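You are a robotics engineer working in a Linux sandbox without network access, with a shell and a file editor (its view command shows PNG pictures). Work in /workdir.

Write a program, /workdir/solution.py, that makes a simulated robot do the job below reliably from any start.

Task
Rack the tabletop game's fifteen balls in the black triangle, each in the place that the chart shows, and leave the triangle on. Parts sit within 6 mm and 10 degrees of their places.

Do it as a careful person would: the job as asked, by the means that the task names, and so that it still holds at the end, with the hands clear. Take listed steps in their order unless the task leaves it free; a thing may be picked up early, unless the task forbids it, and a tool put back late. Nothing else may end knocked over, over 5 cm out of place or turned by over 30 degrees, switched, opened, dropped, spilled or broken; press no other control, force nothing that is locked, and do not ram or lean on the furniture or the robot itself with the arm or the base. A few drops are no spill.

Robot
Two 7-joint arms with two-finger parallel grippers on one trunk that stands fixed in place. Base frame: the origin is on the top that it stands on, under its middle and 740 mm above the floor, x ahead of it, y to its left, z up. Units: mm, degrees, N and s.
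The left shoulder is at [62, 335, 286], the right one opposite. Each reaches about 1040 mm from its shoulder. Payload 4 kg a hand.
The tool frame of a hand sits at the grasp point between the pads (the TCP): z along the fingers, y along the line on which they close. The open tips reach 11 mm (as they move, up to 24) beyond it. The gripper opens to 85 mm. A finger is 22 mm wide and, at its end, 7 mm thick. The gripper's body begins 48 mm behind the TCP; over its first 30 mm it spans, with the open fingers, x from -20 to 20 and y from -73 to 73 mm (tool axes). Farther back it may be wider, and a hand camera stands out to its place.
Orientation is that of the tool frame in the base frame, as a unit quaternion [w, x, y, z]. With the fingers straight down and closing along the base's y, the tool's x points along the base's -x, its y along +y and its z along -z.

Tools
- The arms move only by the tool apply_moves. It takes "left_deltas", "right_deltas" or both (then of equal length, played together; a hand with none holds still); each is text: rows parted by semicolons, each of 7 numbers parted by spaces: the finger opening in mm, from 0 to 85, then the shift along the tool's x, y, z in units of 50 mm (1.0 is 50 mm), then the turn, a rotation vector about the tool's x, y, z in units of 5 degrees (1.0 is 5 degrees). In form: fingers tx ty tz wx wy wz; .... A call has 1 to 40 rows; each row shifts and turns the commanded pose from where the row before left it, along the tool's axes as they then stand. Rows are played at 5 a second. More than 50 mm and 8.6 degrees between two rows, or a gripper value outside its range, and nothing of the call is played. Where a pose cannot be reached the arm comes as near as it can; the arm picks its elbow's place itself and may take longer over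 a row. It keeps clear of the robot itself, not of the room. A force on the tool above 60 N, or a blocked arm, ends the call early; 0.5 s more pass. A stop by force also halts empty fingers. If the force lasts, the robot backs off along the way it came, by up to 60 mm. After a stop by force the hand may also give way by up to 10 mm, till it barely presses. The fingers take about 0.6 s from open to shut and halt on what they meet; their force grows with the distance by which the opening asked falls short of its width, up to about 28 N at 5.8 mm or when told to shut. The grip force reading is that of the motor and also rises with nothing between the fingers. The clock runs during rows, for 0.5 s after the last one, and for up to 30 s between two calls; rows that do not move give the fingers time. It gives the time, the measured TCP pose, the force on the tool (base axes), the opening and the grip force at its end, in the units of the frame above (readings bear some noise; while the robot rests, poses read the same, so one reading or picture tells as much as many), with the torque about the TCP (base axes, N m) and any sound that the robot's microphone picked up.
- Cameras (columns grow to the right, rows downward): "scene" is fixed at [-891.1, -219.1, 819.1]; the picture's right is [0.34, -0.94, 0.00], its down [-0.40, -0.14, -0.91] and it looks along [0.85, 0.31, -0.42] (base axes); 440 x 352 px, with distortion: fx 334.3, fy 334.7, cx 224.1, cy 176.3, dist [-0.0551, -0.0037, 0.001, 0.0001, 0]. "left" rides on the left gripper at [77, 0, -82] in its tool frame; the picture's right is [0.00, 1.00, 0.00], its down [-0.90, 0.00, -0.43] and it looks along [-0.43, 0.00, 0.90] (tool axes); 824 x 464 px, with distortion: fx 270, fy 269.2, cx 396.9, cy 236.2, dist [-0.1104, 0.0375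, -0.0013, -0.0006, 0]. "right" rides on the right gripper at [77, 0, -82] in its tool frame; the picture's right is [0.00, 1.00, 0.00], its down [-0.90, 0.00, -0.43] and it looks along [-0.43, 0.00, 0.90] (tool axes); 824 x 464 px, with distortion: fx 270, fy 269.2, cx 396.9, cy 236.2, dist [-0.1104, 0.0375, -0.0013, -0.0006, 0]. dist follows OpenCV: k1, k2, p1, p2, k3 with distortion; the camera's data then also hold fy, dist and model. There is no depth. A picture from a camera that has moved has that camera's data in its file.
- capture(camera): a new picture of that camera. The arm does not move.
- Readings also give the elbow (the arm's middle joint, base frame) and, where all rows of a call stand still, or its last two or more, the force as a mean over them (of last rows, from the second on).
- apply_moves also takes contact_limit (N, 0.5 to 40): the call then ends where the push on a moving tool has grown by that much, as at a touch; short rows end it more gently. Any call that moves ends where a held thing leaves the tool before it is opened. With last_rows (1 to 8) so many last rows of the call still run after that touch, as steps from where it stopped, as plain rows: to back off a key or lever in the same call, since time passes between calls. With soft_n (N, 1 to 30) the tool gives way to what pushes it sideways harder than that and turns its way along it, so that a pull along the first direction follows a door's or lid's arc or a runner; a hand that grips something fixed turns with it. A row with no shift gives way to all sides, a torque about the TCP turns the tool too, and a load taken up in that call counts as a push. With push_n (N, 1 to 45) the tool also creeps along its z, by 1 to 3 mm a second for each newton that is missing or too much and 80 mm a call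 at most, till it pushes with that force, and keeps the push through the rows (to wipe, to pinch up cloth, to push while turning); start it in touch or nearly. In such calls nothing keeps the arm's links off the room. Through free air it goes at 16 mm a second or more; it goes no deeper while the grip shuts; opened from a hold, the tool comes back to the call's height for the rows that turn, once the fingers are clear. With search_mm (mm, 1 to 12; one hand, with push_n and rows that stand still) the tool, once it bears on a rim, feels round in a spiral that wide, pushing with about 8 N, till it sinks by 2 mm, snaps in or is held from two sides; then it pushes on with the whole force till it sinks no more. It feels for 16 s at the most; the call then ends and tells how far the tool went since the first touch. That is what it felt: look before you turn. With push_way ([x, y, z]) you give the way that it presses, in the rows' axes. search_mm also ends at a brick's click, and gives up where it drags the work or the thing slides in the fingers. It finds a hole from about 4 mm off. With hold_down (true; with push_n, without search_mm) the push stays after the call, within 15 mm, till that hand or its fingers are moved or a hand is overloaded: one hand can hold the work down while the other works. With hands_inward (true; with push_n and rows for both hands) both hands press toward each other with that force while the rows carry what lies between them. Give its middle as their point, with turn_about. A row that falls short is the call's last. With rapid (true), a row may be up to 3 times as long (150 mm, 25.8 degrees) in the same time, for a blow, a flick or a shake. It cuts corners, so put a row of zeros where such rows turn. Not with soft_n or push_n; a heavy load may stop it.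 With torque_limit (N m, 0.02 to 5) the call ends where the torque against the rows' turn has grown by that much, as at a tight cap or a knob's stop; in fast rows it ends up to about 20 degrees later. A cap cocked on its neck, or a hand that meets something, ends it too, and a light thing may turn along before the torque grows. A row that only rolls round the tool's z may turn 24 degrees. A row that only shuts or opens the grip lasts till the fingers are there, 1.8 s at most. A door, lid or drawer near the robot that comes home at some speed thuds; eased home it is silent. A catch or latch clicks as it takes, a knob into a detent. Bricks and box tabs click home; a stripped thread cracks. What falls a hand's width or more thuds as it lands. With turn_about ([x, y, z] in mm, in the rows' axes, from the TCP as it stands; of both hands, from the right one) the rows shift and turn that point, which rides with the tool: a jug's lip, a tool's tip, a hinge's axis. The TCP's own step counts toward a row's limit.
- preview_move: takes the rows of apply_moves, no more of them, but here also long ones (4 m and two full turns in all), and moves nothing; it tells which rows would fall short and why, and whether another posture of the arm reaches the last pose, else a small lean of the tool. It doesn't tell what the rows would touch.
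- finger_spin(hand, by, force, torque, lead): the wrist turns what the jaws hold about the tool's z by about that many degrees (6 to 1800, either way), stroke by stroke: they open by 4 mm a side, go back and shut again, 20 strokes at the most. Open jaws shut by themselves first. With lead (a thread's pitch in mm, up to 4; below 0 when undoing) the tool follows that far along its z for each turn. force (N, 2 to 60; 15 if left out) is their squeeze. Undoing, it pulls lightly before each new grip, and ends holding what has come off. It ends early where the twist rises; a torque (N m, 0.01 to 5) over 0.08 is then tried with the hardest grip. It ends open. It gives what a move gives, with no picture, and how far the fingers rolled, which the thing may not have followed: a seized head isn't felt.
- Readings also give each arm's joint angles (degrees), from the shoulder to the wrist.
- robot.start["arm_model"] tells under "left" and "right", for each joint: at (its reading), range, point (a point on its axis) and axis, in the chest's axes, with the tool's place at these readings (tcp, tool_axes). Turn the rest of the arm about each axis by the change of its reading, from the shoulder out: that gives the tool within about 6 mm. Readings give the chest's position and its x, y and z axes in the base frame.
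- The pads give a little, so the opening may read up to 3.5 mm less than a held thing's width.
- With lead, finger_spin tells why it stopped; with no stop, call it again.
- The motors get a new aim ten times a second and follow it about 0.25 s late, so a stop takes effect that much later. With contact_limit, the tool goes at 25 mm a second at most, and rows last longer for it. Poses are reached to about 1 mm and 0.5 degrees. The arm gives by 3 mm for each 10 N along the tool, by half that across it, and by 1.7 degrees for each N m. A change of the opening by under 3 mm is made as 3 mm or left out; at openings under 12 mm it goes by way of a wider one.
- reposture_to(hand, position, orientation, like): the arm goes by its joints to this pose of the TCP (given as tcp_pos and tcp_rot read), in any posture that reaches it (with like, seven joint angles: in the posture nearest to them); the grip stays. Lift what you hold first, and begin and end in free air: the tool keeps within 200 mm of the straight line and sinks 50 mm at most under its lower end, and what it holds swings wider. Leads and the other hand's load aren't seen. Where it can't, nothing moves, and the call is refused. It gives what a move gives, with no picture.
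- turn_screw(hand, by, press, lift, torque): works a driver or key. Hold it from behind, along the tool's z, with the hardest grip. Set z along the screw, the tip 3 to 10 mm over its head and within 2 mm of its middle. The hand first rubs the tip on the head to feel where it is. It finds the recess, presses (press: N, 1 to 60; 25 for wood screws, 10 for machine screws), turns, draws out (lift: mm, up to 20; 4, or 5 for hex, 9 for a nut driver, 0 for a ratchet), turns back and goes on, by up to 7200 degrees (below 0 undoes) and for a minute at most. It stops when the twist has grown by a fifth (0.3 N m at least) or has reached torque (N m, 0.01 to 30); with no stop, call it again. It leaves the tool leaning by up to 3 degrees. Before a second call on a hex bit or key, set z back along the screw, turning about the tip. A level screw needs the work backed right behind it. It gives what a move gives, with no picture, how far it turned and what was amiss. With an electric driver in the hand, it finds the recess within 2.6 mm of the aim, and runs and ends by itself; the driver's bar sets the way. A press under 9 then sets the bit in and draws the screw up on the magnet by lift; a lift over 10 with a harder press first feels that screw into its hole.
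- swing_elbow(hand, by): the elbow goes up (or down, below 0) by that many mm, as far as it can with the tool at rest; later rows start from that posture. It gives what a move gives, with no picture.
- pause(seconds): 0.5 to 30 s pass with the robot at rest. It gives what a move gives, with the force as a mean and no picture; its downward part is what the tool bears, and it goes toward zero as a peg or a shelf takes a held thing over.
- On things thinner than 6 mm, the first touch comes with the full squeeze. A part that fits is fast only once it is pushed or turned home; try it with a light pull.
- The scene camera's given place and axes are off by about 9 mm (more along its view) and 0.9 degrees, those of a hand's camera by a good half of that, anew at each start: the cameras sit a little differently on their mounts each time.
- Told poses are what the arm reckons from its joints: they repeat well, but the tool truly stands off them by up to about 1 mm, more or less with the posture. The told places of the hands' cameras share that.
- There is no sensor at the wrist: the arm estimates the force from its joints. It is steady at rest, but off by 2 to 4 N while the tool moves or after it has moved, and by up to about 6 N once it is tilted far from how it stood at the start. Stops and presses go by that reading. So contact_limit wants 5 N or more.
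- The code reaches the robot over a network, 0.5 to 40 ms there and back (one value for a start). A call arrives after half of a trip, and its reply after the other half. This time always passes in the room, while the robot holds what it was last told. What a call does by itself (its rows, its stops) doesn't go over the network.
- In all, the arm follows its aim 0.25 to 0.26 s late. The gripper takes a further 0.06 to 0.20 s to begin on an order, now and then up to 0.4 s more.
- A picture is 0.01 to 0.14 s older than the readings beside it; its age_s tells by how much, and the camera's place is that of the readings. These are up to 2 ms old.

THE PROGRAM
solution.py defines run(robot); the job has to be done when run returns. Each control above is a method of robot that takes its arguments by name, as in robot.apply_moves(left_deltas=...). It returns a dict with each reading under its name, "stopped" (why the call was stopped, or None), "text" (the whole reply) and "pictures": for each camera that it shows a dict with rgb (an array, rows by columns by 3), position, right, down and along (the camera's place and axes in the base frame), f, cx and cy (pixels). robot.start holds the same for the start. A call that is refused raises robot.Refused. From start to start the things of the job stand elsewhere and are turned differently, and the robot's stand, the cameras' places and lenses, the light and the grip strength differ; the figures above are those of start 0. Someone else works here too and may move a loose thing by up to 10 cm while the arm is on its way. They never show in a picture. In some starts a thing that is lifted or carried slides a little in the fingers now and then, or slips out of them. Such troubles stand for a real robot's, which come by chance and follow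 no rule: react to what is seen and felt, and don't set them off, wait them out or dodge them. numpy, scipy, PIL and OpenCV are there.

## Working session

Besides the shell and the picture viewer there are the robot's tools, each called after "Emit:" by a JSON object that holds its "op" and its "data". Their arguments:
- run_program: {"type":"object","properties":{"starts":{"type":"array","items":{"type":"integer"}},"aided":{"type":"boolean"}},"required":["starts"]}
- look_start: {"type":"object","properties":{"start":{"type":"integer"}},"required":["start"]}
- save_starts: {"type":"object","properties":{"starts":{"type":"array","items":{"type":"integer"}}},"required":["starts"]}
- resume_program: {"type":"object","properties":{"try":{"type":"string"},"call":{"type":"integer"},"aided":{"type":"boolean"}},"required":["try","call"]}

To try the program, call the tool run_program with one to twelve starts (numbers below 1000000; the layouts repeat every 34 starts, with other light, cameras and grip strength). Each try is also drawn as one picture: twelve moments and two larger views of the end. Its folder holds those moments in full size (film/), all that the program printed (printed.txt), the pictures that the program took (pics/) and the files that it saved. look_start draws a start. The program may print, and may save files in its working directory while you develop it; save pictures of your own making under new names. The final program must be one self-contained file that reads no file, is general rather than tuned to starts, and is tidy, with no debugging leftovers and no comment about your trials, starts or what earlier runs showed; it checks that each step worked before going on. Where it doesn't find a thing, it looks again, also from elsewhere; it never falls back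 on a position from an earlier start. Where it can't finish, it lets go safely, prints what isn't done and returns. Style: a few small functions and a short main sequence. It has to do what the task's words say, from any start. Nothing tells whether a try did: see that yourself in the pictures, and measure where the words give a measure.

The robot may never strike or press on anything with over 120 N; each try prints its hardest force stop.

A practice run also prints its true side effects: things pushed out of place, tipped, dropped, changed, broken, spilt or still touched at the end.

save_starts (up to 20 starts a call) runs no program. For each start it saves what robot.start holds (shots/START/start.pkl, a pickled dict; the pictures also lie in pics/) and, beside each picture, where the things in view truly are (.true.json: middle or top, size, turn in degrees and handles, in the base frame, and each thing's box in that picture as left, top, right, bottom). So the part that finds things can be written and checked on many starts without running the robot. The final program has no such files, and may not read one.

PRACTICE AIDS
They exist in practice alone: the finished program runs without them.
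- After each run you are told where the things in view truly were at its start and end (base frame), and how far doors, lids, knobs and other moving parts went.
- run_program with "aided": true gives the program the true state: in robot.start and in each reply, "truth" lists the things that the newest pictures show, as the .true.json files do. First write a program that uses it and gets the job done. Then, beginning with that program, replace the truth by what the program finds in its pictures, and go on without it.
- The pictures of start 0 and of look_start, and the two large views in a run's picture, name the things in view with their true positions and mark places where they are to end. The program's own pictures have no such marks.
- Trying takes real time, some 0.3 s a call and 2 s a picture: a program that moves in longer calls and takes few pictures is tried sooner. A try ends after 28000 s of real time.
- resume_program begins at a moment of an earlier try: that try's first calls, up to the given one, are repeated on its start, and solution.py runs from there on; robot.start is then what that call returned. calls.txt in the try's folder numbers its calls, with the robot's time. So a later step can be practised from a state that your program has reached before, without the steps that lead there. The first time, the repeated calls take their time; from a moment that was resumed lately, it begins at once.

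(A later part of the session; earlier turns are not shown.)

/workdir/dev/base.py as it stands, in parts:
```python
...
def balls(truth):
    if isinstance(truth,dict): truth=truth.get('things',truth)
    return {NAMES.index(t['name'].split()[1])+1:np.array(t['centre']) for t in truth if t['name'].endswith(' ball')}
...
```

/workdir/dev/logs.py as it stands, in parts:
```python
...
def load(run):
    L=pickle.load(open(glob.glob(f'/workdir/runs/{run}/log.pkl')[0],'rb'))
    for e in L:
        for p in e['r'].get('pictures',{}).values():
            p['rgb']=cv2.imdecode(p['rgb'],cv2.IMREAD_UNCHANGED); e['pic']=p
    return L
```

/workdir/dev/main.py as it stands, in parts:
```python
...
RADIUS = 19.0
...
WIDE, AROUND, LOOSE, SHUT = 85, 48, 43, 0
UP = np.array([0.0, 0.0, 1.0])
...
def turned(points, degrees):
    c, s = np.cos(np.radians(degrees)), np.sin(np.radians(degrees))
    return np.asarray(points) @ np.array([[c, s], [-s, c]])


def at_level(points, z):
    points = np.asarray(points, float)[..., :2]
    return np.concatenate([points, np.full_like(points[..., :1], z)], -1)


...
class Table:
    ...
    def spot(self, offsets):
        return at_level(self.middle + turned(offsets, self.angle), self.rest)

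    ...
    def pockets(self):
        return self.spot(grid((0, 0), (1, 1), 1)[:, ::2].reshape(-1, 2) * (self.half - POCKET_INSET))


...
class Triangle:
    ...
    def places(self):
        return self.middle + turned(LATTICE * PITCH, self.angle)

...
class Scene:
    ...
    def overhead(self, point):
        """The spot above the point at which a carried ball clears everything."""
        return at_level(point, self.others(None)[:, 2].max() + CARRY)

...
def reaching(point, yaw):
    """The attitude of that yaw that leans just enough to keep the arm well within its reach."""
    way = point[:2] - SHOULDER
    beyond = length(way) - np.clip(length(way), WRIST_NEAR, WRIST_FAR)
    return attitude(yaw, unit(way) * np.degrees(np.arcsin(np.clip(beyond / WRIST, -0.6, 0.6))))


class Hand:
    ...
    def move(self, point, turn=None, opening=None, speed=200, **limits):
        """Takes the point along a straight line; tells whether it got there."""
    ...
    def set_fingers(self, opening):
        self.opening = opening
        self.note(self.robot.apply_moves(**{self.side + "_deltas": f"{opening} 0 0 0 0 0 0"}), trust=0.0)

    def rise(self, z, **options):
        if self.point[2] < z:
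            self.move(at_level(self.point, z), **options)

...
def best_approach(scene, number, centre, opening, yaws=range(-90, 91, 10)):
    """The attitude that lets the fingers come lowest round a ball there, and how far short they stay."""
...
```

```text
start 404040: the program ran to its end; ended at 452 s after 317 calls; force stops 0; side effects: none; picture: runs/014_start404040/film.png
truly, at the start (base frame, mm): mini one ball middle [455.0, -85.0, 69.0], turned 26.0 degrees; mini nine ball middle [384.0, -259.0, 69.0], turned 32.0 degrees; mini two ball middle [317.0, -258.0, 69.0], turned 34.0 degrees; mini three ball middle [386.0, -89.0, 69.0], turned -9.0 degrees; mini eight ball middle [529.0, -172.0, 69.0], turned 17.0 degrees; mini ten ball middle [529.0, -86.0, 69.0], turned -3.0 degrees; mini eleven ball middle [321.0, -85.0, 69.0], turned -4.0 degrees; mini four ball middle [254.0, -256.0, 69.0], turned 5.0 degrees; mini twelve ball middle [461.0, -173.0, 69.0], turned -18.0 degrees; mini five ball middle [387.0, -169.0, 69.0], turned -29.0 degrees; mini six ball middle [531.0, -253.0, 69.0], turned -3.0 degrees; mini thirteen ball middle [456.0, -257.0, 69.0], turned -17.0 degrees; mini fourteen ball middle [245.0, -87.0, 69.0], turned -9.0 degrees; mini seven ball middle [255.0, -174.0, 69.0], turned -1.0 degrees; mini fifteen ball middle [320.0, -167.0, 69.0], turned 15.0 degrees; rack chart middle [583.0, 217.0, 120.0], turned 16.0 degrees
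truly, at the end (base frame, mm): mini one ball middle [612.0, -164.0, 69.0], turned 26.0 degrees; mini nine ball middle [644.0, -185.0, 69.0], turned 92.0 degrees; mini two ball middle [645.0, -144.0, 69.0], turned -26.0 degrees; mini three ball middle [678.0, -204.0, 69.0], turned -9.0 degrees; mini eight ball middle [677.0, -165.0, 69.0], turned 18.0 degrees; mini ten ball middle [678.0, -126.0, 69.0], turned -3.0 degrees; mini eleven ball middle [712.0, -222.0, 69.0], turned 56.0 degrees; mini four ball middle [712.0, -184.0, 69.0], turned 63.0 degrees; mini twelve ball middle [713.0, -145.0, 69.0], turned -19.0 degrees; mini five ball middle [712.0, -107.0, 69.0], turned -89.0 degrees; mini six ball middle [745.0, -242.0, 69.0], turned -63.0 degrees; mini thirteen ball middle [746.0, -203.0, 69.0], turned -77.0 degrees; mini fourteen ball middle [745.0, -164.0, 69.0], turned -9.0 degrees; mini seven ball middle [746.0, -126.0, 69.0], turned 59.0 degrees; mini fifteen ball middle [745.0, -88.0, 69.0], turned 75.0 degrees; tabletop pool game middle [510.0, -165.0, 38.0], turned 0.0 degrees
165.8] -0.2  J3 -6
Done: all fifteen balls are in their places.
clock 452.4 calls 317 pictures 104
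................................................................................................................................................................................................................................................................................................................................................................................................................................................................................................................................................................................................................................................................................................................................................................................................................................................................................................................................................................................................................................................................................................................................................................................................................................................................................................................................................................................................................................................................................................................................................................................................................................................................................................................................................................................................................................................................................................................................................................................................................................................................................................................................................................................................................................................................................................................................................................................................................................................................................................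

start 555555: the program ran to its end; ended at 450 s after 317 calls; force stops 0; side effects: none; picture: runs/014_start555555/film.png
truly, at the start (base frame, mm): mini one ball middle [455.0, -85.0, 69.0], turned 26.0 degrees; mini nine ball middle [384.0, -259.0, 69.0], turned 32.0 degrees; mini two ball middle [317.0, -258.0, 69.0], turned 34.0 degrees; mini three ball middle [386.0, -89.0, 69.0], turned -9.0 degrees; mini eight ball middle [529.0, -172.0, 69.0], turned 17.0 degrees; mini ten ball middle [529.0, -86.0, 69.0], turned -3.0 degrees; mini eleven ball middle [321.0, -85.0, 69.0], turned -4.0 degrees; mini four ball middle [254.0, -256.0, 69.0], turned 5.0 degrees; mini twelve ball middle [461.0, -173.0, 69.0], turned -18.0 degrees; mini five ball middle [387.0, -169.0, 69.0], turned -29.0 degrees; mini six ball middle [531.0, -253.0, 69.0], turned -3.0 degrees; mini thirteen ball middle [456.0, -257.0, 69.0], turned -17.0 degrees; mini fourteen ball middle [245.0, -87.0, 69.0], turned -9.0 degrees; mini seven ball middle [255.0, -174.0, 69.0], turned -1.0 degrees; mini fifteen ball middle [320.0, -167.0, 69.0], turned 15.0 degrees; tabletop pool game middle [510.0, -165.0, 38.0], turned 0.0 degrees
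truly, at the end (base frame, mm): mini one ball middle [612.0, -165.0, 69.0], turned 26.0 degrees; mini nine ball middle [644.0, -184.0, 69.0], turned 92.0 degrees; mini two ball middle [644.0, -145.0, 69.0], turned -26.0 degrees; mini three ball middle [678.0, -204.0, 69.0], turned -8.0 degrees; mini eight ball middle [677.0, -165.0, 69.0], turned 19.0 degrees; mini ten ball middle [677.0, -126.0, 69.0], turned -3.0 degrees; mini eleven ball middle [711.0, -223.0, 69.0], turned 57.0 degrees; mini four ball middle [712.0, -184.0, 69.0], turned 64.0 degrees; mini twelve ball middle [713.0, -145.0, 69.0], turned -18.0 degrees; mini five ball middle [712.0, -107.0, 69.0], turned -88.0 degrees; mini six ball middle [745.0, -242.0, 69.0], turned -63.0 degrees; mini thirteen ball middle [745.0, -203.0, 69.0], turned -77.0 degrees; mini fourteen ball middle [745.0, -164.0, 69.0], turned -9.0 degrees; mini seven ball middle [746.0, -126.0, 69.0], turned 59.0 degrees; mini fifteen ball middle [745.0, -88.0, 69.0], turned 75.0 degrees; tabletop pool game middle [510.0, -165.0, 38.0], turned 0.0 degrees
-165.1] 0.2  J3 -5
Done: all fifteen balls are in their places.
clock 449.6 calls 317 pictures 104
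................................................................................................................................................................................................................................................................................................................................................................................................................................................................................................................................................................................................................................................................................................................................................................................................................................................................................................................................................................................................................................................................................................................................................................................................................................................................................................................................................................................................................................................................................................................................................................................................................................................................................................................................................................................................................................................................................................................................................................................................................................................................................................................................................................................................................................................................................................................................................................................................................................................................................................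

start 662607: the program ran to its end; ended at 462 s after 329 calls; force stops 0; side effects: none; picture: runs/014_start662607/film.png
truly, at the start (base frame, mm): mini one ball middle [455.0, -85.0, 69.0], turned 26.0 degrees; mini nine ball middle [384.0, -259.0, 69.0], turned 32.0 degrees; mini two ball middle [317.0, -258.0, 69.0], turned 34.0 degrees; mini three ball middle [386.0, -89.0, 69.0], turned -9.0 degrees; mini eight ball middle [529.0, -172.0, 69.0], turned 17.0 degrees; mini ten ball middle [529.0, -86.0, 69.0], turned -3.0 degrees; mini eleven ball middle [321.0, -85.0, 69.0], turned -4.0 degrees; mini four ball middle [254.0, -256.0, 69.0], turned 5.0 degrees; mini twelve ball middle [461.0, -173.0, 69.0], turned -18.0 degrees; mini five ball middle [387.0, -169.0, 69.0], turned -29.0 degrees; mini six ball middle [531.0, -253.0, 69.0], turned -3.0 degrees; mini thirteen ball middle [456.0, -257.0, 69.0], turned -17.0 degrees; mini fourteen ball middle [245.0, -87.0, 69.0], turned -9.0 degrees; mini seven ball middle [255.0, -174.0, 69.0], turned -1.0 degrees; mini fifteen ball middle [320.0, -167.0, 69.0], turned 15.0 degrees; rack chart middle [594.0, 220.0, 120.0], turned 2.0 degrees
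truly, at the end (base frame, mm): mini one ball middle [612.0, -165.0, 69.0], turned 26.0 degrees; mini nine ball middle [645.0, -184.0, 69.0], turned 92.0 degrees; mini two ball middle [644.0, -145.0, 69.0], turned -26.0 degrees; mini three ball middle [678.0, -203.0, 69.0], turned -9.0 degrees; mini eight ball middle [677.0, -164.0, 69.0], turned 17.0 degrees; mini ten ball middle [678.0, -125.0, 69.0], turned -3.0 degrees; mini eleven ball middle [713.0, -222.0, 69.0], turned 56.0 degrees; mini four ball middle [713.0, -184.0, 69.0], turned 63.0 degrees; mini twelve ball middle [712.0, -145.0, 69.0], turned -18.0 degrees; mini five ball middle [712.0, -106.0, 69.0], turned -88.0 degrees; mini six ball middle [746.0, -242.0, 69.0], turned -63.0 degrees; mini thirteen ball middle [746.0, -203.0, 69.0], turned -75.0 degrees; mini fourteen ball middle [746.0, -164.0, 69.0], turned -10.0 degrees; mini seven ball middle [745.0, -126.0, 69.0], turned 58.0 degrees; mini fifteen ball middle [745.0, -87.0, 69.0], turned 75.0 degrees; tabletop pool game middle [510.0, -165.0, 38.0], turned 0.0 degrees
-163.4] 0.1  J3 -1
Done: all fifteen balls are in their places.
clock 461.8 calls 329 pictures 108
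................................................................................................................................................................................................................................................................................................................................................................................................................................................................................................................................................................................................................................................................................................................................................................................................................................................................................................................................................................................................................................................................................................................................................................................................................................................................................................................................................................................................................................................................................................................................................................................................................................................................................................................................................................................................................................................................................................................................................................................................................................................................................................................................................................................................................................................................................................................................................................................................................................................................................................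

start 808081: the program ran to its end; ended at 442 s after 317 calls; force stops 0; side effects: none; picture: runs/014_start808081/film.png
truly, at the start (base frame, mm): mini one ball middle [455.0, -85.0, 69.0], turned 26.0 degrees; mini nine ball middle [384.0, -259.0, 69.0], turned 32.0 degrees; mini two ball middle [317.0, -258.0, 69.0], turned 34.0 degrees; mini three ball middle [386.0, -89.0, 69.0], turned -9.0 degrees; mini eight ball middle [529.0, -172.0, 69.0], turned 17.0 degrees; mini ten ball middle [529.0, -86.0, 69.0], turned -3.0 degrees; mini eleven ball middle [321.0, -85.0, 69.0], turned -4.0 degrees; mini four ball middle [254.0, -256.0, 69.0], turned 5.0 degrees; mini twelve ball middle [461.0, -173.0, 69.0], turned -18.0 degrees; mini five ball middle [387.0, -169.0, 69.0], turned -29.0 degrees; mini six ball middle [531.0, -253.0, 69.0], turned -3.0 degrees; mini thirteen ball middle [456.0, -257.0, 69.0], turned -17.0 degrees; mini fourteen ball middle [245.0, -87.0, 69.0], turned -9.0 degrees; mini seven ball middle [255.0, -174.0, 69.0], turned -1.0 degrees; mini fifteen ball middle [320.0, -167.0, 69.0], turned 15.0 degrees; tabletop pool game middle [510.0, -165.0, 38.0], turned 0.0 degrees
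truly, at the end (base frame, mm): mini one ball middle [611.0, -165.0, 69.0], turned 27.0 degrees; mini nine ball middle [645.0, -184.0, 69.0], turned 92.0 degrees; mini two ball middle [644.0, -146.0, 69.0], turned -25.0 degrees; mini three ball middle [678.0, -204.0, 69.0], turned -9.0 degrees; mini eight ball middle [678.0, -165.0, 69.0], turned 18.0 degrees; mini ten ball middle [678.0, -125.0, 69.0], turned -5.0 degrees; mini eleven ball middle [712.0, -224.0, 69.0], turned 56.0 degrees; mini four ball middle [712.0, -184.0, 69.0], turned 64.0 degrees; mini twelve ball middle [712.0, -146.0, 69.0], turned -17.0 degrees; mini five ball middle [712.0, -108.0, 69.0], turned -89.0 degrees; mini six ball middle [745.0, -242.0, 69.0], turned -63.0 degrees; mini thirteen ball middle [745.0, -204.0, 69.0], turned -77.0 degrees; mini fourteen ball middle [746.0, -166.0, 69.0], turned -9.0 degrees; mini seven ball middle [746.0, -128.0, 69.0], turned 58.0 degrees; mini fifteen ball middle [744.0, -88.0, 69.0], turned 75.0 degrees; tabletop pool game middle [510.0, -165.0, 38.0], turned 0.0 degrees
-166.5] 0.2  J3 -6
Done: all fifteen balls are in their places.
clock 441.8 calls 317 pictures 104
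................................................................................................................................................................................................................................................................................................................................................................................................................................................................................................................................................................................................................................................................................................................................................................................................................................................................................................................................................................................................................................................................................................................................................................................................................................................................................................................................................................................................................................................................................................................................................................................................................................................................................................................................................................................................................................................................................................................................................................................................................................................................................................................................................................................................................................................................................................................................................................................................................................................................................................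

start 999983: the program ran to its end; ended at 452 s after 317 calls; force stops 0; side effects: none; picture: runs/014_start999983/film.png
truly, at the start (base frame, mm): mini one ball middle [455.0, -85.0, 69.0], turned 26.0 degrees; mini nine ball middle [384.0, -259.0, 69.0], turned 32.0 degrees; mini two ball middle [317.0, -258.0, 69.0], turned 34.0 degrees; mini three ball middle [386.0, -89.0, 69.0], turned -9.0 degrees; mini eight ball middle [529.0, -172.0, 69.0], turned 17.0 degrees; mini ten ball middle [529.0, -86.0, 69.0], turned -3.0 degrees; mini eleven ball middle [321.0, -85.0, 69.0], turned -4.0 degrees; mini four ball middle [254.0, -256.0, 69.0], turned 5.0 degrees; mini twelve ball middle [461.0, -173.0, 69.0], turned -18.0 degrees; mini five ball middle [387.0, -169.0, 69.0], turned -29.0 degrees; mini six ball middle [531.0, -253.0, 69.0], turned -3.0 degrees; mini thirteen ball middle [456.0, -257.0, 69.0], turned -17.0 degrees; mini fourteen ball middle [245.0, -87.0, 69.0], turned -9.0 degrees; mini seven ball middle [255.0, -174.0, 69.0], turned -1.0 degrees; mini fifteen ball middle [320.0, -167.0, 69.0], turned 15.0 degrees; rack chart middle [562.0, 206.0, 120.0], turned -16.0 degrees
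truly, at the end (base frame, mm): mini one ball middle [611.0, -165.0, 69.0], turned 25.0 degrees; mini nine ball middle [644.0, -184.0, 69.0], turned 92.0 degrees; mini two ball middle [643.0, -145.0, 69.0], turned -25.0 degrees; mini three ball middle [678.0, -204.0, 69.0], turned -9.0 degrees; mini eight ball middle [678.0, -165.0, 69.0], turned 18.0 degrees; mini ten ball middle [677.0, -126.0, 69.0], turned -3.0 degrees; mini eleven ball middle [712.0, -223.0, 69.0], turned 56.0 degrees; mini four ball middle [712.0, -183.0, 69.0], turned 65.0 degrees; mini twelve ball middle [713.0, -145.0, 69.0], turned -16.0 degrees; mini five ball middle [712.0, -107.0, 69.0], turned -88.0 degrees; mini six ball middle [745.0, -242.0, 69.0], turned -63.0 degrees; mini thirteen ball middle [746.0, -202.0, 69.0], turned -76.0 degrees; mini fourteen ball middle [746.0, -164.0, 69.0], turned -9.0 degrees; mini seven ball middle [746.0, -126.0, 69.0], turned 59.0 degrees; mini fifteen ball middle [745.0, -88.0, 69.0], turned 74.0 degrees; tabletop pool game middle [510.0, -165.0, 38.0], turned 0.0 degrees
165.4] -0.1  J3 -5
Done: all fifteen balls are in their places.
clock 451.7 calls 317 pictures 104
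................................................................................................................................................................................................................................................................................................................................................................................................................................................................................................................................................................................................................................................................................................................................................................................................................................................................................................................................................................................................................................................................................................................................................................................................................................................................................................................................................................................................................................................................................................................................................................................................................................................................................................................................................................................................................................................................................................................................................................................................................................................................................................................................................................................................................................................................................................................................................................................................................................................................................................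
```

```bash
cd /workdir/dev && grep -h -E "roll|STOP|SOUND|False|n=1[0-4]" ../runs/014*/printed.txt | cut -c1-150; cat > t25.py <<'E'
import pickle,re,numpy as np
np.set_printoptions(precision=1,suppress=True,linewidth=250,sign=' ',floatmode='fixed')
O=sorted(pickle.load(open('/tmp/o0.pkl','rb'))+pickle.load(open('/tmp/o1.pkl','rb')),key=lambda o:o[:2])
for run in sorted({o[0] for o in O}):
    E=[]
    for l in open(f'/workdir/runs/{run}/printed.txt'):
        m=re.search(r'#(\d+) .*put \((\d+), array\(\[(.*?)\]',l)
        if m:
            i,n,t=int(m[1]),int(m[2]),np.array([float(x) for x in m[3].split(',')])
            o=[o for o in O if o[0]==run and o[1]>i][0]; E.append((o[3][n]-t)[:2])
    E=np.array(E); print(run[4:],'mean',E.mean(0),'sd',E.std(0)); print('   x',E[:,0]); print('   y',E[:,1])
E
python t25.py
```

```text
[277s #187 cpu0.0] roll (5, array([ 707.5, -107.8,   69.6]), array([4.7, 1.7, 0. ]), None) J3 9
[284s #187 cpu0.0] roll (5, array([ 758.4, -107. ,   69.4]), array([5.6, 2.1, 0. ]), None) J3 9
[197s #130 cpu0.0] roll (13, array([ 745.2, -212.3,   69.1]), array([ 0., 11.,  0.]), None) J3 24
start15 mean [-0.1  0.4] sd [ 0.6  0.9]
   x [-1.1  0.8  0.4  0.2  0.4 -0.2 -1.3 -0.3 -0.5  0.3  0.6  0.3 -0.7  0.3 -0.6]
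   y [-0.0 -0.4  1.5  1.6 -0.9 -0.2  0.2  0.3 -0.7 -1.0  1.3  0.3  1.2  0.5  2.2]
start17 mean [-0.4 -1.1] sd [ 1.0  1.0]
   x [-0.8  0.2 -2.6  0.2  0.3 -0.5 -0.6  1.4 -0.8  0.4  0.6 -2.3  0.3 -0.4 -1.3]
   y [-1.3 -2.4 -0.9  0.9 -3.1 -1.1 -0.8 -1.5 -1.3 -2.6 -1.0 -0.5 -0.2 -0.4  0.3]
start18 mean [-0.3  0.0] sd [ 0.5  0.9]
   x [ 0.1 -0.6 -0.6  0.8 -0.0  0.1 -0.2 -0.4 -0.5  0.1 -0.2  0.1 -0.8 -0.9 -0.9]
   y [ 0.1 -1.5  0.6  1.2 -1.1 -1.5  0.6  0.7 -0.3 -0.7  0.5  0.1  1.5  0.2  0.3]
start19 mean [ 0.2 -0.1] sd [ 0.6  0.5]
   x [-0.2 -0.0  0.8  0.6  0.9  0.7  0.9  0.4  0.7  0.5 -0.7  0.3 -0.9 -0.3 -0.9]
   y [ 0.3 -0.9  0.6  0.2 -0.9  0.3 -0.3 -0.5 -0.1 -0.0 -1.3 -0.1  0.6 -0.1  0.2]
start20 mean [-0.2 -0.2] sd [ 0.7  1.0]
   x [-0.4  0.4  1.2  0.2 -0.2 -0.2  0.8 -1.7 -0.3 -0.4  0.4 -1.0 -1.3 -0.3  0.2]
   y [-1.4 -1.2  1.4  1.0 -1.9 -0.3  0.8  0.2 -0.1 -2.0  0.5 -1.1  0.5  0.4  0.7]
start21 mean [ 0.1  0.2] sd [ 0.6  0.9]
   x [-0.1  1.1  0.7  1.2 -0.6  0.7  0.4  0.1  0.2  0.0  0.5 -0.3 -0.9 -0.1 -0.7]
   y [-1.3 -1.1  0.7  1.5 -0.7 -1.0  0.9  1.0  0.1 -0.5  1.1 -0.7  1.1  0.3  1.0]
start22 mean [ 0.3 -0.1] sd [ 0.8  0.9]
   x [ 0.2  0.7  0.7  1.3  0.1  0.3  0.3 -0.7 -0.5  0.2  0.9 -0.8 -0.5 -0.3  2.1]
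   y [-0.5 -0.4  1.1  0.9 -1.1 -1.5  1.2  0.2 -0.2 -0.9  0.1 -1.3  0.7 -0.5  1.1]
start23 mean [ 0.2  0.3] sd [ 0.4  0.7]
   x [-0.3  0.2  0.8  0.4  0.1 -0.1  0.4  0.2  0.4  0.1  0.1  0.0  0.3  0.6 -0.8]
   y [-0.4 -0.1  0.7  1.6 -0.7  0.4 -0.0  0.1 -0.3  0.6  0.0 -0.2  0.5  0.6  2.2]
start24 mean [ 0.2 -0.2] sd [ 0.9  1.1]
   x [-0.2 -0.0 -1.4  1.0  0.2  0.5  0.0 -0.2 -0.0  0.7 -0.2 -0.6 -0.3  0.0  2.9]
   y [-1.4 -0.5  0.0  1.4 -1.1 -0.4 -1.7  0.3  0.7 -0.9 -1.4  0.8  0.0 -0.2  2.1]
start25 mean [-0.1  0.6] sd [ 0.4  0.5]
   x [-1.0 -0.3  0.4  0.0 -0.4  0.1 -0.0 -0.5 -0.5 -0.1 -0.3 -0.6  0.3 -0.2  0.9]
   y [-0.1  0.2  0.4  1.2  0.3  0.0  1.2  0.2  0.8  1.6  1.0  0.6  1.1 -0.1  0.1]
start28 mean [ 0.6  0.6] sd [ 0.7  0.7]
   x [-0.1 -0.3 -0.4  1.1  1.0  1.2  0.6  1.7  0.8  1.4  1.0  0.2 -0.3 -0.1  1.0]
   y [ 0.3 -0.0  0.9  0.8  0.5  1.2  0.2  0.9  0.2  0.2 -0.8  1.2  0.2  0.2  2.4]
start31 mean [-0.4 -0.3] sd [ 0.6  0.8]
   x [-0.9 -0.1  0.8 -0.6  0.7 -0.8 -0.1 -0.6  0.2  0.1 -0.2 -1.1 -1.0 -0.4 -1.6]
   y [-1.0 -0.7  1.1  1.3 -0.5 -0.5  1.3 -0.3 -0.8 -0.6 -0.7 -0.9 -0.5 -0.3 -1.0]
```

```bash
cd /workdir/dev && cat > faults2.py <<'E'

# ---- development fault injection (not part of the final program)
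def _inject():
    import os
    case = int(os.getcwd().split('start')[-1]) % 10; G = globals(); real_put, real_pick = G['put'], G['pick']; puts, picks = [0], [0]
    def drag(hand, scene, normal_deg, shift, spin):
        n = turned(np.array([1.0, 0]), scene.triangle.angle + normal_deg)
        p = at_level(scene.triangle.middle + n * (4 * RADIUS / 3 ** .5 + 24.5), scene.table.cloth + 18)
        yaw = (scene.triangle.angle + normal_deg) % 180 - 90
        hand.move(p + 60 * UP, reaching(p, yaw), 25); hand.move(p, speed=30, contact_limit=10); hand.set_fingers(0)
        q = p + at_level(np.array(shift, float), 0)
        hand.move(q, Rotation.from_euler('z', spin, degrees=True) * hand.turn, speed=20); hand.set_fingers(25); hand.move(q + 80 * UP, speed=60)
        print('   DRAGGED', shift, spin)
    def pick(hand, scene, n):
        picks[0] += 1
        if case == 0 and picks[0] == 1: drag(hand, scene, 0, (0, 60), 22)
        if case == 1 and picks[0] == 6: drag(hand, scene, 120, (5, 35), 0)
        if case == 5 and picks[0] == 9: scene.balls[n] = scene.balls[n] + [25, 20, 0]
        return real_pick(hand, scene, n)
    def put(hand, scene, n, target):
        puts[0] += 1; k = puts[0]; T = scene.table; P = at_level(scene.triangle.places(), T.rest); m = at_level(scene.triangle.middle, T.rest)
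        def drop(p):
            hand.move(scene.overhead(p), reaching(p, 0), speed=120); hand.set_fingers(48); hand.set_fingers(SHUT); hand.rise(160); print('   SLIP', n, p)
        if case == 2 and n == 1 and not G.get('_a'): G['_a'] = 1; return drop(m + [33, 0, 0])
        if case == 2 and n == 8 and not G.get('_b'): G['_b'] = 1; return drop(m + [22, 42, 0])
        if case == 2 and n == 9 and not G.get('_c'): G['_c'] = 1; return drop(m + [60, -20, 0])
        if case == 3 and k <= 8:
            p = [T.spot([90, 139]), T.spot([-130, -139]), m + [112, 10, 0], T.spot([-310, 20]), m + [-47, 80, 0], T.spot([305, -95]), T.spot([270, 138]), (scene.balls[5] + scene.balls[12]) / 2][k - 1]
            turn, short = best_approach(scene, n, p, LOOSE); hand.move(scene.overhead(p), turn, speed=120); hand.move(p + (short + .5) * UP, speed=25, contact_limit=8); hand.set_fingers(LOOSE); hand.rise(160, speed=70); print('   SLIP', n, p); return
        if case == 4 and k == 3: return drop(T.pockets()[3])
        if case == 5 and k in (2, 7, 14): return real_put(hand, scene, n, P[{2: 13, 7: 14, 14: 14}[k]])
        return real_put(hand, scene, n, target)
    G['put'], G['pick'] = put, pick
E
cd /workdir && cat dev/main.py dev/tail.py dev/faults2.py > solution.py && python -c "import solution"
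```

```text
(no output)
```

Emit:
{"op": "run_program", "data": {"starts": [200,201,202,203,204,205], "aided": true}}

```text
start 200: the program ran to its end; ended at 497 s after 344 calls; force stops 0; side effects: none; picture: runs/015_start200/film.png
truly, at the start (base frame, mm): mini one ball middle [455.0, -85.0, 69.0], turned 26.0 degrees; mini nine ball middle [384.0, -259.0, 69.0], turned 32.0 degrees; mini two ball middle [317.0, -258.0, 69.0], turned 34.0 degrees; mini three ball middle [386.0, -89.0, 69.0], turned -9.0 degrees; mini eight ball middle [529.0, -172.0, 69.0], turned 17.0 degrees; mini ten ball middle [529.0, -86.0, 69.0], turned -3.0 degrees; mini eleven ball middle [321.0, -85.0, 69.0], turned -4.0 degrees; mini four ball middle [254.0, -256.0, 69.0], turned 5.0 degrees; mini twelve ball middle [461.0, -173.0, 69.0], turned -18.0 degrees; mini five ball middle [387.0, -169.0, 69.0], turned -29.0 degrees; mini six ball middle [531.0, -253.0, 69.0], turned -3.0 degrees; mini thirteen ball middle [456.0, -257.0, 69.0], turned -17.0 degrees; mini fourteen ball middle [245.0, -87.0, 69.0], turned -9.0 degrees; mini seven ball middle [255.0, -174.0, 69.0], turned -1.0 degrees; mini fifteen ball middle [320.0, -167.0, 69.0], turned 15.0 degrees; rack chart middle [578.0, 244.0, 120.0], turned 12.0 degrees
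truly, at the end (base frame, mm): mini one ball middle [620.0, -164.0, 69.0], turned 47.0 degrees; mini nine ball middle [657.0, -171.0, 69.0], turned 115.0 degrees; mini two ball middle [644.0, -134.0, 69.0], turned -3.0 degrees; mini three ball middle [697.0, -176.0, 69.0], turned 13.0 degrees; mini eight ball middle [682.0, -141.0, 69.0], turned 39.0 degrees; mini ten ball middle [667.0, -103.0, 69.0], turned 16.0 degrees; mini eleven ball middle [735.0, -181.0, 69.0], turned 78.0 degrees; mini four ball middle [721.0, -145.0, 69.0], turned 85.0 degrees; mini twelve ball middle [706.0, -110.0, 69.0], turned 4.0 degrees; mini five ball middle [692.0, -73.0, 69.0], turned -69.0 degrees; mini six ball middle [773.0, -186.0, 69.0], turned -40.0 degrees; mini thirteen ball middle [759.0, -149.0, 69.0], turned -55.0 degrees; mini fourteen ball middle [744.0, -114.0, 69.0], turned 14.0 degrees; mini seven ball middle [730.0, -78.0, 69.0], turned 80.0 degrees; mini fifteen ball middle [716.0, -43.0, 69.0], turned 97.0 degrees; tabletop pool game middle [510.0, -165.0, 38.0], turned 0.0 degrees
 0.8] max 1.6 J3 2
Done: all fifteen balls are in their places.
clock 496.5 calls 344 pictures 111
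................................................................................................................................................................................................................................................................................................................................................................................................................................................................................................................................................................................................................................................................................................................................................................................................................................................................................................................................................................................................................................................................................................................................................................................................................................................................................................................................................................................................................................................................................................................................................................................................................................................................................................................................................................................................................................................................................................................................................................................................................................................................................................................................................................................................................................................................................................................................................................................................................................................................................................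

start 201: the program ran to its end; ended at 837 s after 564 calls; force stops 0; side effects: none; picture: runs/015_start201/film.png
truly, at the start (base frame, mm): mini one ball middle [505.0, -85.0, 69.0], turned 26.0 degrees; mini nine ball middle [434.0, -259.0, 69.0], turned 32.0 degrees; mini two ball middle [367.0, -258.0, 69.0], turned 34.0 degrees; mini three ball middle [436.0, -89.0, 69.0], turned -9.0 degrees; mini eight ball middle [579.0, -172.0, 69.0], turned 17.0 degrees; mini ten ball middle [579.0, -86.0, 69.0], turned -3.0 degrees; mini eleven ball middle [371.0, -85.0, 69.0], turned -4.0 degrees; mini four ball middle [304.0, -256.0, 69.0], turned 5.0 degrees; mini twelve ball middle [511.0, -173.0, 69.0], turned -18.0 degrees; mini five ball middle [437.0, -169.0, 69.0], turned -29.0 degrees; mini six ball middle [581.0, -253.0, 69.0], turned -3.0 degrees; mini thirteen ball middle [506.0, -257.0, 69.0], turned -17.0 degrees; mini fourteen ball middle [295.0, -86.0, 69.0], turned -9.0 degrees; mini seven ball middle [305.0, -174.0, 69.0], turned -1.0 degrees; mini fifteen ball middle [370.0, -167.0, 69.0], turned 15.0 degrees; rack chart middle [594.0, 257.0, 120.0], turned -20.0 degrees
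truly, at the end (base frame, mm): mini one ball middle [667.0, -130.0, 69.0], turned 24.0 degrees; mini nine ball middle [700.0, -151.0, 69.0], turned 90.0 degrees; mini two ball middle [700.0, -110.0, 69.0], turned -26.0 degrees; mini three ball middle [733.0, -170.0, 69.0], turned -11.0 degrees; mini eight ball middle [736.0, -132.0, 69.0], turned 16.0 degrees; mini ten ball middle [735.0, -91.0, 69.0], turned -5.0 degrees; mini eleven ball middle [767.0, -190.0, 69.0], turned 54.0 degrees; mini four ball middle [769.0, -151.0, 69.0], turned 6.0 degrees; mini twelve ball middle [769.0, -112.0, 69.0], turned 106.0 degrees; mini five ball middle [769.0, -74.0, 69.0], turned -94.0 degrees; mini six ball middle [799.0, -209.0, 69.0], turned -63.0 degrees; mini thirteen ball middle [801.0, -170.0, 69.0], turned 19.0 degrees; mini fourteen ball middle [801.0, -132.0, 69.0], turned -13.0 degrees; mini seven ball middle [802.0, -94.0, 69.0], turned -14.0 degrees; mini fifteen ball middle [803.0, -56.0, 69.0], turned 72.0 degrees; tabletop pool game middle [560.0, -165.0, 38.0], turned 0.0 degrees
0.4] max 2.7 J3 28
Done: all fifteen balls are in their places.
clock 836.8 calls 564 pictures 183
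................................................................................................................................................................................................................................................................................................................................................................................................................................................................................................................................................................................................................................................................................................................................................................................................................................................................................................................................................................................................................................................................................................................................................................................................................................................................................................................................................................................................................................................................................................................................................................................................................................................................................................................................................................................................................................................................................................................................................................................................................................................................................................................................................................................................................................................................................................................................................................................................................................................................................................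

start 202: the program ran to its end; ended at 694 s after 503 calls; force stops 0; side effects: none; picture: runs/015_start202/film.png
truly, at the start (base frame, mm): mini one ball middle [455.0, -85.0, 69.0], turned 26.0 degrees; mini nine ball middle [384.0, -259.0, 69.0], turned 32.0 degrees; mini two ball middle [317.0, -258.0, 69.0], turned 34.0 degrees; mini three ball middle [386.0, -89.0, 69.0], turned -9.0 degrees; mini eight ball middle [529.0, -172.0, 69.0], turned 17.0 degrees; mini ten ball middle [529.0, -86.0, 69.0], turned -3.0 degrees; mini eleven ball middle [321.0, -85.0, 69.0], turned -4.0 degrees; mini four ball middle [254.0, -256.0, 69.0], turned 5.0 degrees; mini twelve ball middle [461.0, -173.0, 69.0], turned -18.0 degrees; mini five ball middle [387.0, -169.0, 69.0], turned -29.0 degrees; mini six ball middle [531.0, -253.0, 69.0], turned -3.0 degrees; mini thirteen ball middle [456.0, -257.0, 69.0], turned -17.0 degrees; mini fourteen ball middle [245.0, -87.0, 69.0], turned -9.0 degrees; mini seven ball middle [255.0, -174.0, 69.0], turned -1.0 degrees; mini fifteen ball middle [320.0, -167.0, 69.0], turned 15.0 degrees; rack chart middle [534.0, 236.0, 120.0], turned -24.0 degrees
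truly, at the end (base frame, mm): mini one ball middle [613.0, -165.0, 69.0], turned 41.0 degrees; mini nine ball middle [646.0, -183.0, 69.0], turned 2.0 degrees; mini two ball middle [645.0, -145.0, 69.0], turned -25.0 degrees; mini three ball middle [680.0, -203.0, 69.0], turned -12.0 degrees; mini eight ball middle [679.0, -162.0, 69.0], turned 37.0 degrees; mini ten ball middle [677.0, -124.0, 69.0], turned -2.0 degrees; mini eleven ball middle [714.0, -222.0, 69.0], turned 52.0 degrees; mini twelve ball middle [712.0, -142.0, 69.0], turned -19.0 degrees; mini five ball middle [711.0, -104.0, 69.0], turned -88.0 degrees; mini six ball middle [748.0, -239.0, 69.0], turned -56.0 degrees; mini thirteen ball middle [748.0, -201.0, 69.0], turned -78.0 degrees; mini fifteen ball middle [744.0, -85.0, 69.0], turned 74.0 degrees; tabletop pool game middle [510.0, -165.0, 38.0], turned 0.0 degrees; rack chart middle [534.0, 236.0, 120.0], turned -24.0 degrees
. ] max 1.7 J3 -10
Done: all fifteen balls are in their places.
clock 694.4 calls 503 pictures 168
.................................................................................................................................................................................................................................................................................................................................................................................................................................................................................................................................................................................................................................................................................................................................................................................................................................................................................................................................................................................................................................................................................................................................................................................................................................................................................................................................................................................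...............................................................................................................................................................................................................................................................................................................................................................................................................................................................................................................................................................................................................................................................................................................................................................................................................................................................................................................................................................................................................................................................................................................

start 203: the program ran to its end; ended at 665 s after 453 calls; force stops 0; side effects: none; picture: runs/015_start203/film.png
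truly, at the start (base frame, mm): mini one ball middle [455.0, -85.0, 69.0], turned 26.0 degrees; mini nine ball middle [384.0, -259.0, 69.0], turned 32.0 degrees; mini two ball middle [317.0, -258.0, 69.0], turned 34.0 degrees; mini three ball middle [386.0, -89.0, 69.0], turned -9.0 degrees; mini eight ball middle [528.0, -173.0, 69.0], turned 17.0 degrees; mini ten ball middle [529.0, -86.0, 69.0], turned -4.0 degrees; mini eleven ball middle [321.0, -86.0, 69.0], turned -4.0 degrees; mini four ball middle [254.0, -256.0, 69.0], turned 5.0 degrees; mini twelve ball middle [461.0, -173.0, 69.0], turned -18.0 degrees; mini five ball middle [387.0, -169.0, 69.0], turned -29.0 degrees; mini six ball middle [531.0, -253.0, 69.0], turned -3.0 degrees; mini thirteen ball middle [456.0, -257.0, 69.0], turned -17.0 degrees; mini fourteen ball middle [245.0, -87.0, 69.0], turned -9.0 degrees; mini seven ball middle [255.0, -174.0, 69.0], turned -1.0 degrees; mini fifteen ball middle [320.0, -167.0, 69.0], turned 15.0 degrees; rack chart middle [521.0, 249.0, 120.0], turned 22.0 degrees
truly, at the end (base frame, mm): mini one ball middle [611.0, -166.0, 69.0], turned 26.0 degrees; mini nine ball middle [644.0, -186.0, 69.0], turned 91.0 degrees; mini two ball middle [644.0, -146.0, 69.0], turned -26.0 degrees; mini three ball middle [677.0, -204.0, 69.0], turned -8.0 degrees; mini eight ball middle [677.0, -165.0, 69.0], turned 17.0 degrees; mini ten ball middle [678.0, -126.0, 69.0], turned -4.0 degrees; mini eleven ball middle [711.0, -222.0, 69.0], turned 57.0 degrees; mini four ball middle [711.0, -184.0, 69.0], turned 64.0 degrees; mini twelve ball middle [712.0, -146.0, 69.0], turned -18.0 degrees; mini five ball middle [712.0, -108.0, 69.0], turned -89.0 degrees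; mini six ball middle [745.0, -242.0, 69.0], turned -63.0 degrees; mini thirteen ball middle [745.0, -204.0, 69.0], turned -77.0 degrees; mini fourteen ball middle [745.0, -166.0, 69.0], turned -10.0 degrees; mini seven ball middle [745.0, -128.0, 69.0], turned 59.0 degrees; mini fifteen ball middle [744.0, -88.0, 69.0], turned 76.0 degrees; tabletop pool game middle [510.0, -165.0, 38.0], turned 0.0 degrees
2.6] max 3.4 J3 -6
Done: all fifteen balls are in their places.
clock 665.3 calls 453 pictures 144
................................................................................................................................................................................................................................................................................................................................................................................................................................................................................................................................................................................................................................................................................................................................................................................................................................................................................................................................................................................................................................................................................................................................................................................................................................................................................................................................................................................................................................................................................................................................................................................................................................................................................................................................................................................................................................................................................................................................................................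................................................................................................................................................................................................................................................................................................................................................................................................................................................................................................................................

start 204: the program ran to its end; ended at 2180 s after 1917 calls; force stops 0; side effects: none; picture: runs/015_start204/film.png
truly, at the start (base frame, mm): mini one ball middle [455.0, -85.0, 69.0], turned 26.0 degrees; mini nine ball middle [384.0, -259.0, 69.0], turned 32.0 degrees; mini two ball middle [317.0, -258.0, 69.0], turned 34.0 degrees; mini three ball middle [386.0, -89.0, 69.0], turned -9.0 degrees; mini eight ball middle [528.0, -173.0, 69.0], turned 17.0 degrees; mini ten ball middle [529.0, -86.0, 69.0], turned -4.0 degrees; mini eleven ball middle [321.0, -86.0, 69.0], turned -4.0 degrees; mini four ball middle [254.0, -256.0, 69.0], turned 5.0 degrees; mini twelve ball middle [461.0, -173.0, 69.0], turned -18.0 degrees; mini five ball middle [387.0, -169.0, 69.0], turned -29.0 degrees; mini six ball middle [531.0, -253.0, 69.0], turned -3.0 degrees; mini thirteen ball middle [456.0, -257.0, 69.0], turned -17.0 degrees; mini fourteen ball middle [245.0, -87.0, 69.0], turned -9.0 degrees; mini seven ball middle [255.0, -174.0, 69.0], turned -1.0 degrees; mini fifteen ball middle [320.0, -167.0, 69.0], turned 15.0 degrees; tabletop pool game middle [510.0, -165.0, 38.0], turned 0.0 degrees
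truly, at the end (base frame, mm): mini one ball middle [455.0, -85.0, 69.0], turned 26.0 degrees; mini nine ball middle [384.0, -259.0, 69.0], turned 32.0 degrees; mini two ball middle [317.0, -258.0, 69.0], turned 34.0 degrees; mini three ball middle [386.0, -89.0, 69.0], turned -9.0 degrees; mini eight ball middle [528.0, -173.0, 69.0], turned 17.0 degrees; mini ten ball middle [529.0, -86.0, 69.0], turned -4.0 degrees; mini eleven ball middle [321.0, -86.0, 69.0], turned -4.0 degrees; mini four ball middle [254.0, -256.0, 69.0], turned 5.0 degrees; mini twelve ball middle [711.0, -145.0, 69.0], turned -18.0 degrees; mini five ball middle [387.0, -169.0, 69.0], turned -29.0 degrees; mini six ball middle [531.0, -253.0, 69.0], turned -3.0 degrees; mini thirteen ball middle [456.0, -257.0, 69.0], turned -17.0 degrees; mini fourteen ball middle [744.0, -166.0, 69.0], turned -9.0 degrees; mini seven ball middle [512.0, -12.0, 37.0], turned 51.0 degrees; mini fifteen ball middle [320.0, -167.0, 69.0], turned 15.0 degrees; tabletop pool game middle [510.0, -165.0, 38.0], turned 0.0 degrees
 3, 4, 5, 6, 7, 8, 9, 10, 11, 13, 15] are not in their places
clock 2179.9 calls 1917 pictures 910
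................................................................................................................................................................................................................................................................................................................................................................................................................................................................................................................................................................................................................................................................................................................................................................................................................................................................................................................................................................................................................................................................................................................................................................................................................................................................................................................................................................................................................................................................................................................................................................................................................................................................................................................................................................................................................................................................................................................................................................................................................................................................................................................................................................................................................................................................................................................................................................................................................................................................................................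

start 205: the program ran to its end; ended at 696 s after 503 calls; force stops 0; side effects: none; picture: runs/015_start205/film.png
truly, at the start (base frame, mm): mini one ball middle [505.0, -85.0, 69.0], turned 26.0 degrees; mini nine ball middle [434.0, -259.0, 69.0], turned 32.0 degrees; mini two ball middle [367.0, -258.0, 69.0], turned 34.0 degrees; mini three ball middle [436.0, -89.0, 69.0], turned -9.0 degrees; mini eight ball middle [579.0, -172.0, 69.0], turned 17.0 degrees; mini ten ball middle [579.0, -86.0, 69.0], turned -3.0 degrees; mini eleven ball middle [371.0, -85.0, 69.0], turned -4.0 degrees; mini four ball middle [304.0, -256.0, 69.0], turned 5.0 degrees; mini twelve ball middle [511.0, -173.0, 69.0], turned -18.0 degrees; mini five ball middle [437.0, -169.0, 69.0], turned -29.0 degrees; mini six ball middle [581.0, -253.0, 69.0], turned -3.0 degrees; mini thirteen ball middle [506.0, -257.0, 69.0], turned -17.0 degrees; mini fourteen ball middle [295.0, -86.0, 69.0], turned -9.0 degrees; mini seven ball middle [305.0, -174.0, 69.0], turned -1.0 degrees; mini fifteen ball middle [370.0, -167.0, 69.0], turned 15.0 degrees; tabletop pool game middle [560.0, -165.0, 38.0], turned 0.0 degrees
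truly, at the end (base frame, mm): mini one ball middle [662.0, -163.0, 69.0], turned 26.0 degrees; mini nine ball middle [694.0, -184.0, 69.0], turned 92.0 degrees; mini two ball middle [695.0, -144.0, 69.0], turned -26.0 degrees; mini three ball middle [729.0, -204.0, 69.0], turned -11.0 degrees; mini eight ball middle [728.0, -163.0, 69.0], turned -43.0 degrees; mini ten ball middle [729.0, -125.0, 69.0], turned -4.0 degrees; mini eleven ball middle [763.0, -221.0, 69.0], turned 56.0 degrees; mini four ball middle [762.0, -183.0, 69.0], turned 65.0 degrees; mini twelve ball middle [763.0, -145.0, 69.0], turned 43.0 degrees; mini five ball middle [762.0, -107.0, 69.0], turned -89.0 degrees; mini six ball middle [795.0, -241.0, 69.0], turned -63.0 degrees; mini thirteen ball middle [796.0, -203.0, 69.0], turned -77.0 degrees; mini fourteen ball middle [796.0, -165.0, 69.0], turned -9.0 degrees; mini seven ball middle [796.0, -127.0, 69.0], turned 58.0 degrees; mini fifteen ball middle [795.0, -87.0, 69.0], turned 75.0 degrees; tabletop pool game middle [560.0, -165.0, 38.0], turned 0.0 degrees
1.2] max 3.2 J3 14
Done: all fifteen balls are in their places.
clock 696.5 calls 503 pictures 165
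................................................................................................................................................................................................................................................................................................................................................................................................................................................................................................................................................................................................................................................................................................................................................................................................................................................................................................................................................................................................................................................................................................................................................................................................................................................................................................................................................................................................................................................................................................................................................................................................................................................................................................................................................................................................................................................................................................................................................................................................................................................................................................................................................................................................................................................................................................................................................................................................................................................................................................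
```

```bash
cd /workdir; for s in 200 202 203 205; do echo == $s; grep -E "SLIP|DRAG|roll|tidy|False|STOP|SOUND|n=1[0-4]" runs/015_start$s/printed.txt | cut -c1-150; done; echo == 204; grep -v '^\.\.' runs/015_start204/printed.txt | sed -n '11,18p' | cut -c1-170; grep -E "put|SLIP" runs/015_start200/printed.txt | head -3; grep calibrate runs/015_start203/printed.txt
```

```text
== 200
   DRAGGED (0, 60) 22
== 202
[198s #130 cpu0.0] roll (13, array([ 744.6, -208.2,   68. ]), array([1.7, 4.7, 0. ]), array([ 745., -204.,   69.])) J3 0
[198s #130 cpu0.0] tidy {13: [745, -208, 68]} J3 0
   SLIP 9 [ 761.1 -184.5   68. ]
   STOP ['drop', 'rise', 'move'] stopped in row 2 (right hand): the held thing left the tool; the commanded pose is now the measured one [-1.2, 0.6, 0
   SLIP 1 [ 733.3 -165.6   68. ]
[462s #325 cpu1.1] survey n=12 {4, 12, 14} tri=[ 701.7 -166.5] 0.7 err mean [ 0.9 -0.4 -1.6] max 8.2 J3 12
[483s #336 cpu0.1] tidy {9: [641, -185, 68], 3: [674, -203, 68], 1: [607, -74, 68]} J3 23
[499s #348 cpu0.0] roll (4, array([ 708.7, -187.3,   68. ]), array([3.5, 2. , 0. ]), array([ 711., -185.,   69.])) J3 24
[499s #348 cpu0.0] tidy {4: [709, -187, 68], 9: [641, -185, 68], 3: [674, -203, 68]} J3 24
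[518s #361 cpu0.0] roll (3, array([ 674.4, -203.2,   68. ]), array([ 5.2, -3. ,  0. ]), array([ 678., -206.,   69.])) J3 4
[518s #361 cpu0.0] tidy {9: [641, -185, 68], 3: [674, -203, 68]} J3 4
[535s #373 cpu0.0] roll (9, array([ 641.1, -184.7,   68. ]), array([ 4.7, -1.7,  0. ]), array([ 645., -186.,   69.])) J3 4
[535s #373 cpu0.0] tidy {9: [641, -185, 68]} J3 4
   STOP ['drop', 'rise', 'move'] stopped in row 2 (right hand): the held thing left the tool; the commanded pose is now the measured one [-1.0, -0.7, 
   SLIP 8 [ 723.6 -124.4   68. ]
[604s #433 cpu3.2] survey n=13 {5, 7} tri=[ 702.2 -163. ] 1.2 err mean [ 0.9 -0.  -1.5] max 7.8 J3 11
[610s #436 cpu0.0] pick (8, False, 48.3) J3 12
[610s #436 cpu0.0] tidy {12: [707, -148, 68], 8: [723, -124, 91]} J3 12
[625s #452 cpu2.0] survey n=14 {7} tri=[ 702.  -162.9] 1.2 err mean [ 0.7 -0.1 -1.2] max 3.9 J3 14
[645s #463 cpu0.1] tidy {12: [708, -147, 68], 8: [601, -74, 68]} J3 25
[661s #475 cpu0.0] roll (12, array([ 708.8, -146.6,   68. ]), array([3.8, 3.2, 0. ]), array([ 711., -143.,   69.])) J3 21
[661s #475 cpu0.0] tidy {12: [709, -147, 68]} J3 21
== 203
   SLIP 14 [600.  -28.   71.6]
   STOP ['carry', 'put', 'move'] stopped in row 11 (right hand): the force on the tool changed by as much as was asked; the commanded pose now lies on
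   SLIP 14 [ 380.  -306.    71.6]
   SLIP 14 [ 811.7 -154.8   71.6]
   SLIP 14 [ 200.  -147.    71.6]
   SLIP 14 [652.3 -84.7  71.6]
   SLIP 14 [ 815.  -262.    71.6]
   SLIP 14 [780.  -29.   71.6]
   SLIP 14 [ 423.6 -171.3   71.6]
== 205
[114s #73 cpu0.0] roll (12, array([ 663.6, -165.7,   70.2]), array([12.8,  2.3,  0. ]), array([ 664., -166.,   69.])) J3 1
[114s #73 cpu0.0] tidy {12: [664, -166, 70]} J3 1
[131s #85 cpu0.0] roll (12, array([ 664.1, -165.8,   70.2]), array([12.8,  2.3,  0. ]), array([ 664., -166.,   69.])) J3 5
[131s #85 cpu0.0] tidy {12: [664, -166, 70]} J3 5
[148s #97 cpu0.0] roll (12, array([ 664.5, -165.7,   70.2]), array([12.8,  2.3,  0. ]), array([ 668., -165.,   69.])) J3 9
[148s #97 cpu0.0] tidy {12: [664, -166, 70]} J3 9
[165s #109 cpu0.0] roll (12, array([ 668.2, -165. ,   70.2]), array([12.8,  2.3,  0. ]), array([ 676., -163.,   69.])) J3 13
[165s #109 cpu0.0] tidy {12: [668, -165, 70]} J3 13
[182s #121 cpu0.0] roll (12, array([ 676.1, -163.3,   70.2]), array([12.8,  2.3,  0. ]), array([ 679., -163.,   69.])) J3 18
[182s #121 cpu0.0] tidy {12: [676, -163, 70]} J3 18
[209s #140 cpu0.1] tidy {12: [647, -251, 70]} J3 22
[344s #236 cpu0.1] tidy {13: [647, -251, 70]} J3 2
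[355s #247 cpu0.0] pick (13, False, 48.0) J3 -1
[541s #381 cpu0.1] tidy {2: [647, -251, 70]} J3 -3
== 204
[113s #74 cpu0.0] pick (7, True, 38.0) J3 -10
   SLIP 7 [510. -17.  70.]
[145s #102 cpu3.7] survey n=15  tri=[ 699.4 -165.2] -0.2 err mean [-0.8 -2.   3.1] max 40.8 J3 -5
[149s #105 cpu0.0] pick (7, False, 48.0) J3 1
[174s #129 cpu3.5] survey n=15  tri=[ 699.2 -165.1] -0.2 err mean [-0.9 -2.   3.1] max 40.9 J3 -7
[179s #132 cpu0.0] pick (7, False, 48.0) J3 -2
[204s #156 cpu3.5] survey n=15  tri=[ 699.3 -165.1] -0.1 err mean [-1.  -2.   3.1] max 40.9 J3 -11
[208s #159 cpu0.0] pick (7, False, 48.0) J3 -6
[86s #44 cpu0.0] put (14, array([ 744.8, -165.5,   69.8]), 37.8, array([ 745., -165.,  115.])) J3 -2
[97s #50 cpu0.0] put (14, array([250. , -89. ,  69.8]), 43.3, array([249., -89.,  69.])) J3 -7
[125s #69 cpu0.0] put (14, array([ 743.7, -115.4,   69.8]), 43.3, array([ 743., -115.,   69.])) J3 -10
[38s #23 cpu8.9] calibrate ((Table(middle=array([ 510., -167.]), angle=0.0, half=array([356., 184.]), cloth=np.float64(52.58371642810917)), Triangle(middle=array([ 700., -165.]), angle=np.float64(0.0))), array([ 0.8,  2.2,  2.1,  0.5,  0.2, -0.3])) J3 -40
```

```bash
cd /workdir/dev && cat > t26.py <<'E'
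import pickle,cv2,numpy as np
L=pickle.load(open('/workdir/runs/015_start204/log.pkl','rb'))[:130]
P=[(i,e) for i,e in enumerate(L) if e['name']=='capture']
pk=[e for i,e in P if 'pick' in e['who']][3]; sv=[e for i,e in P if 'survey' in e['who']][14]
ims=[cv2.imdecode(e['r']['pictures']['right']['rgb'],1)[...,::-1] for e in (sv,pk)]
cv2.imwrite('/tmp/e.png',np.vstack(ims))
E
python t26.py
```

```text
(no output)
```

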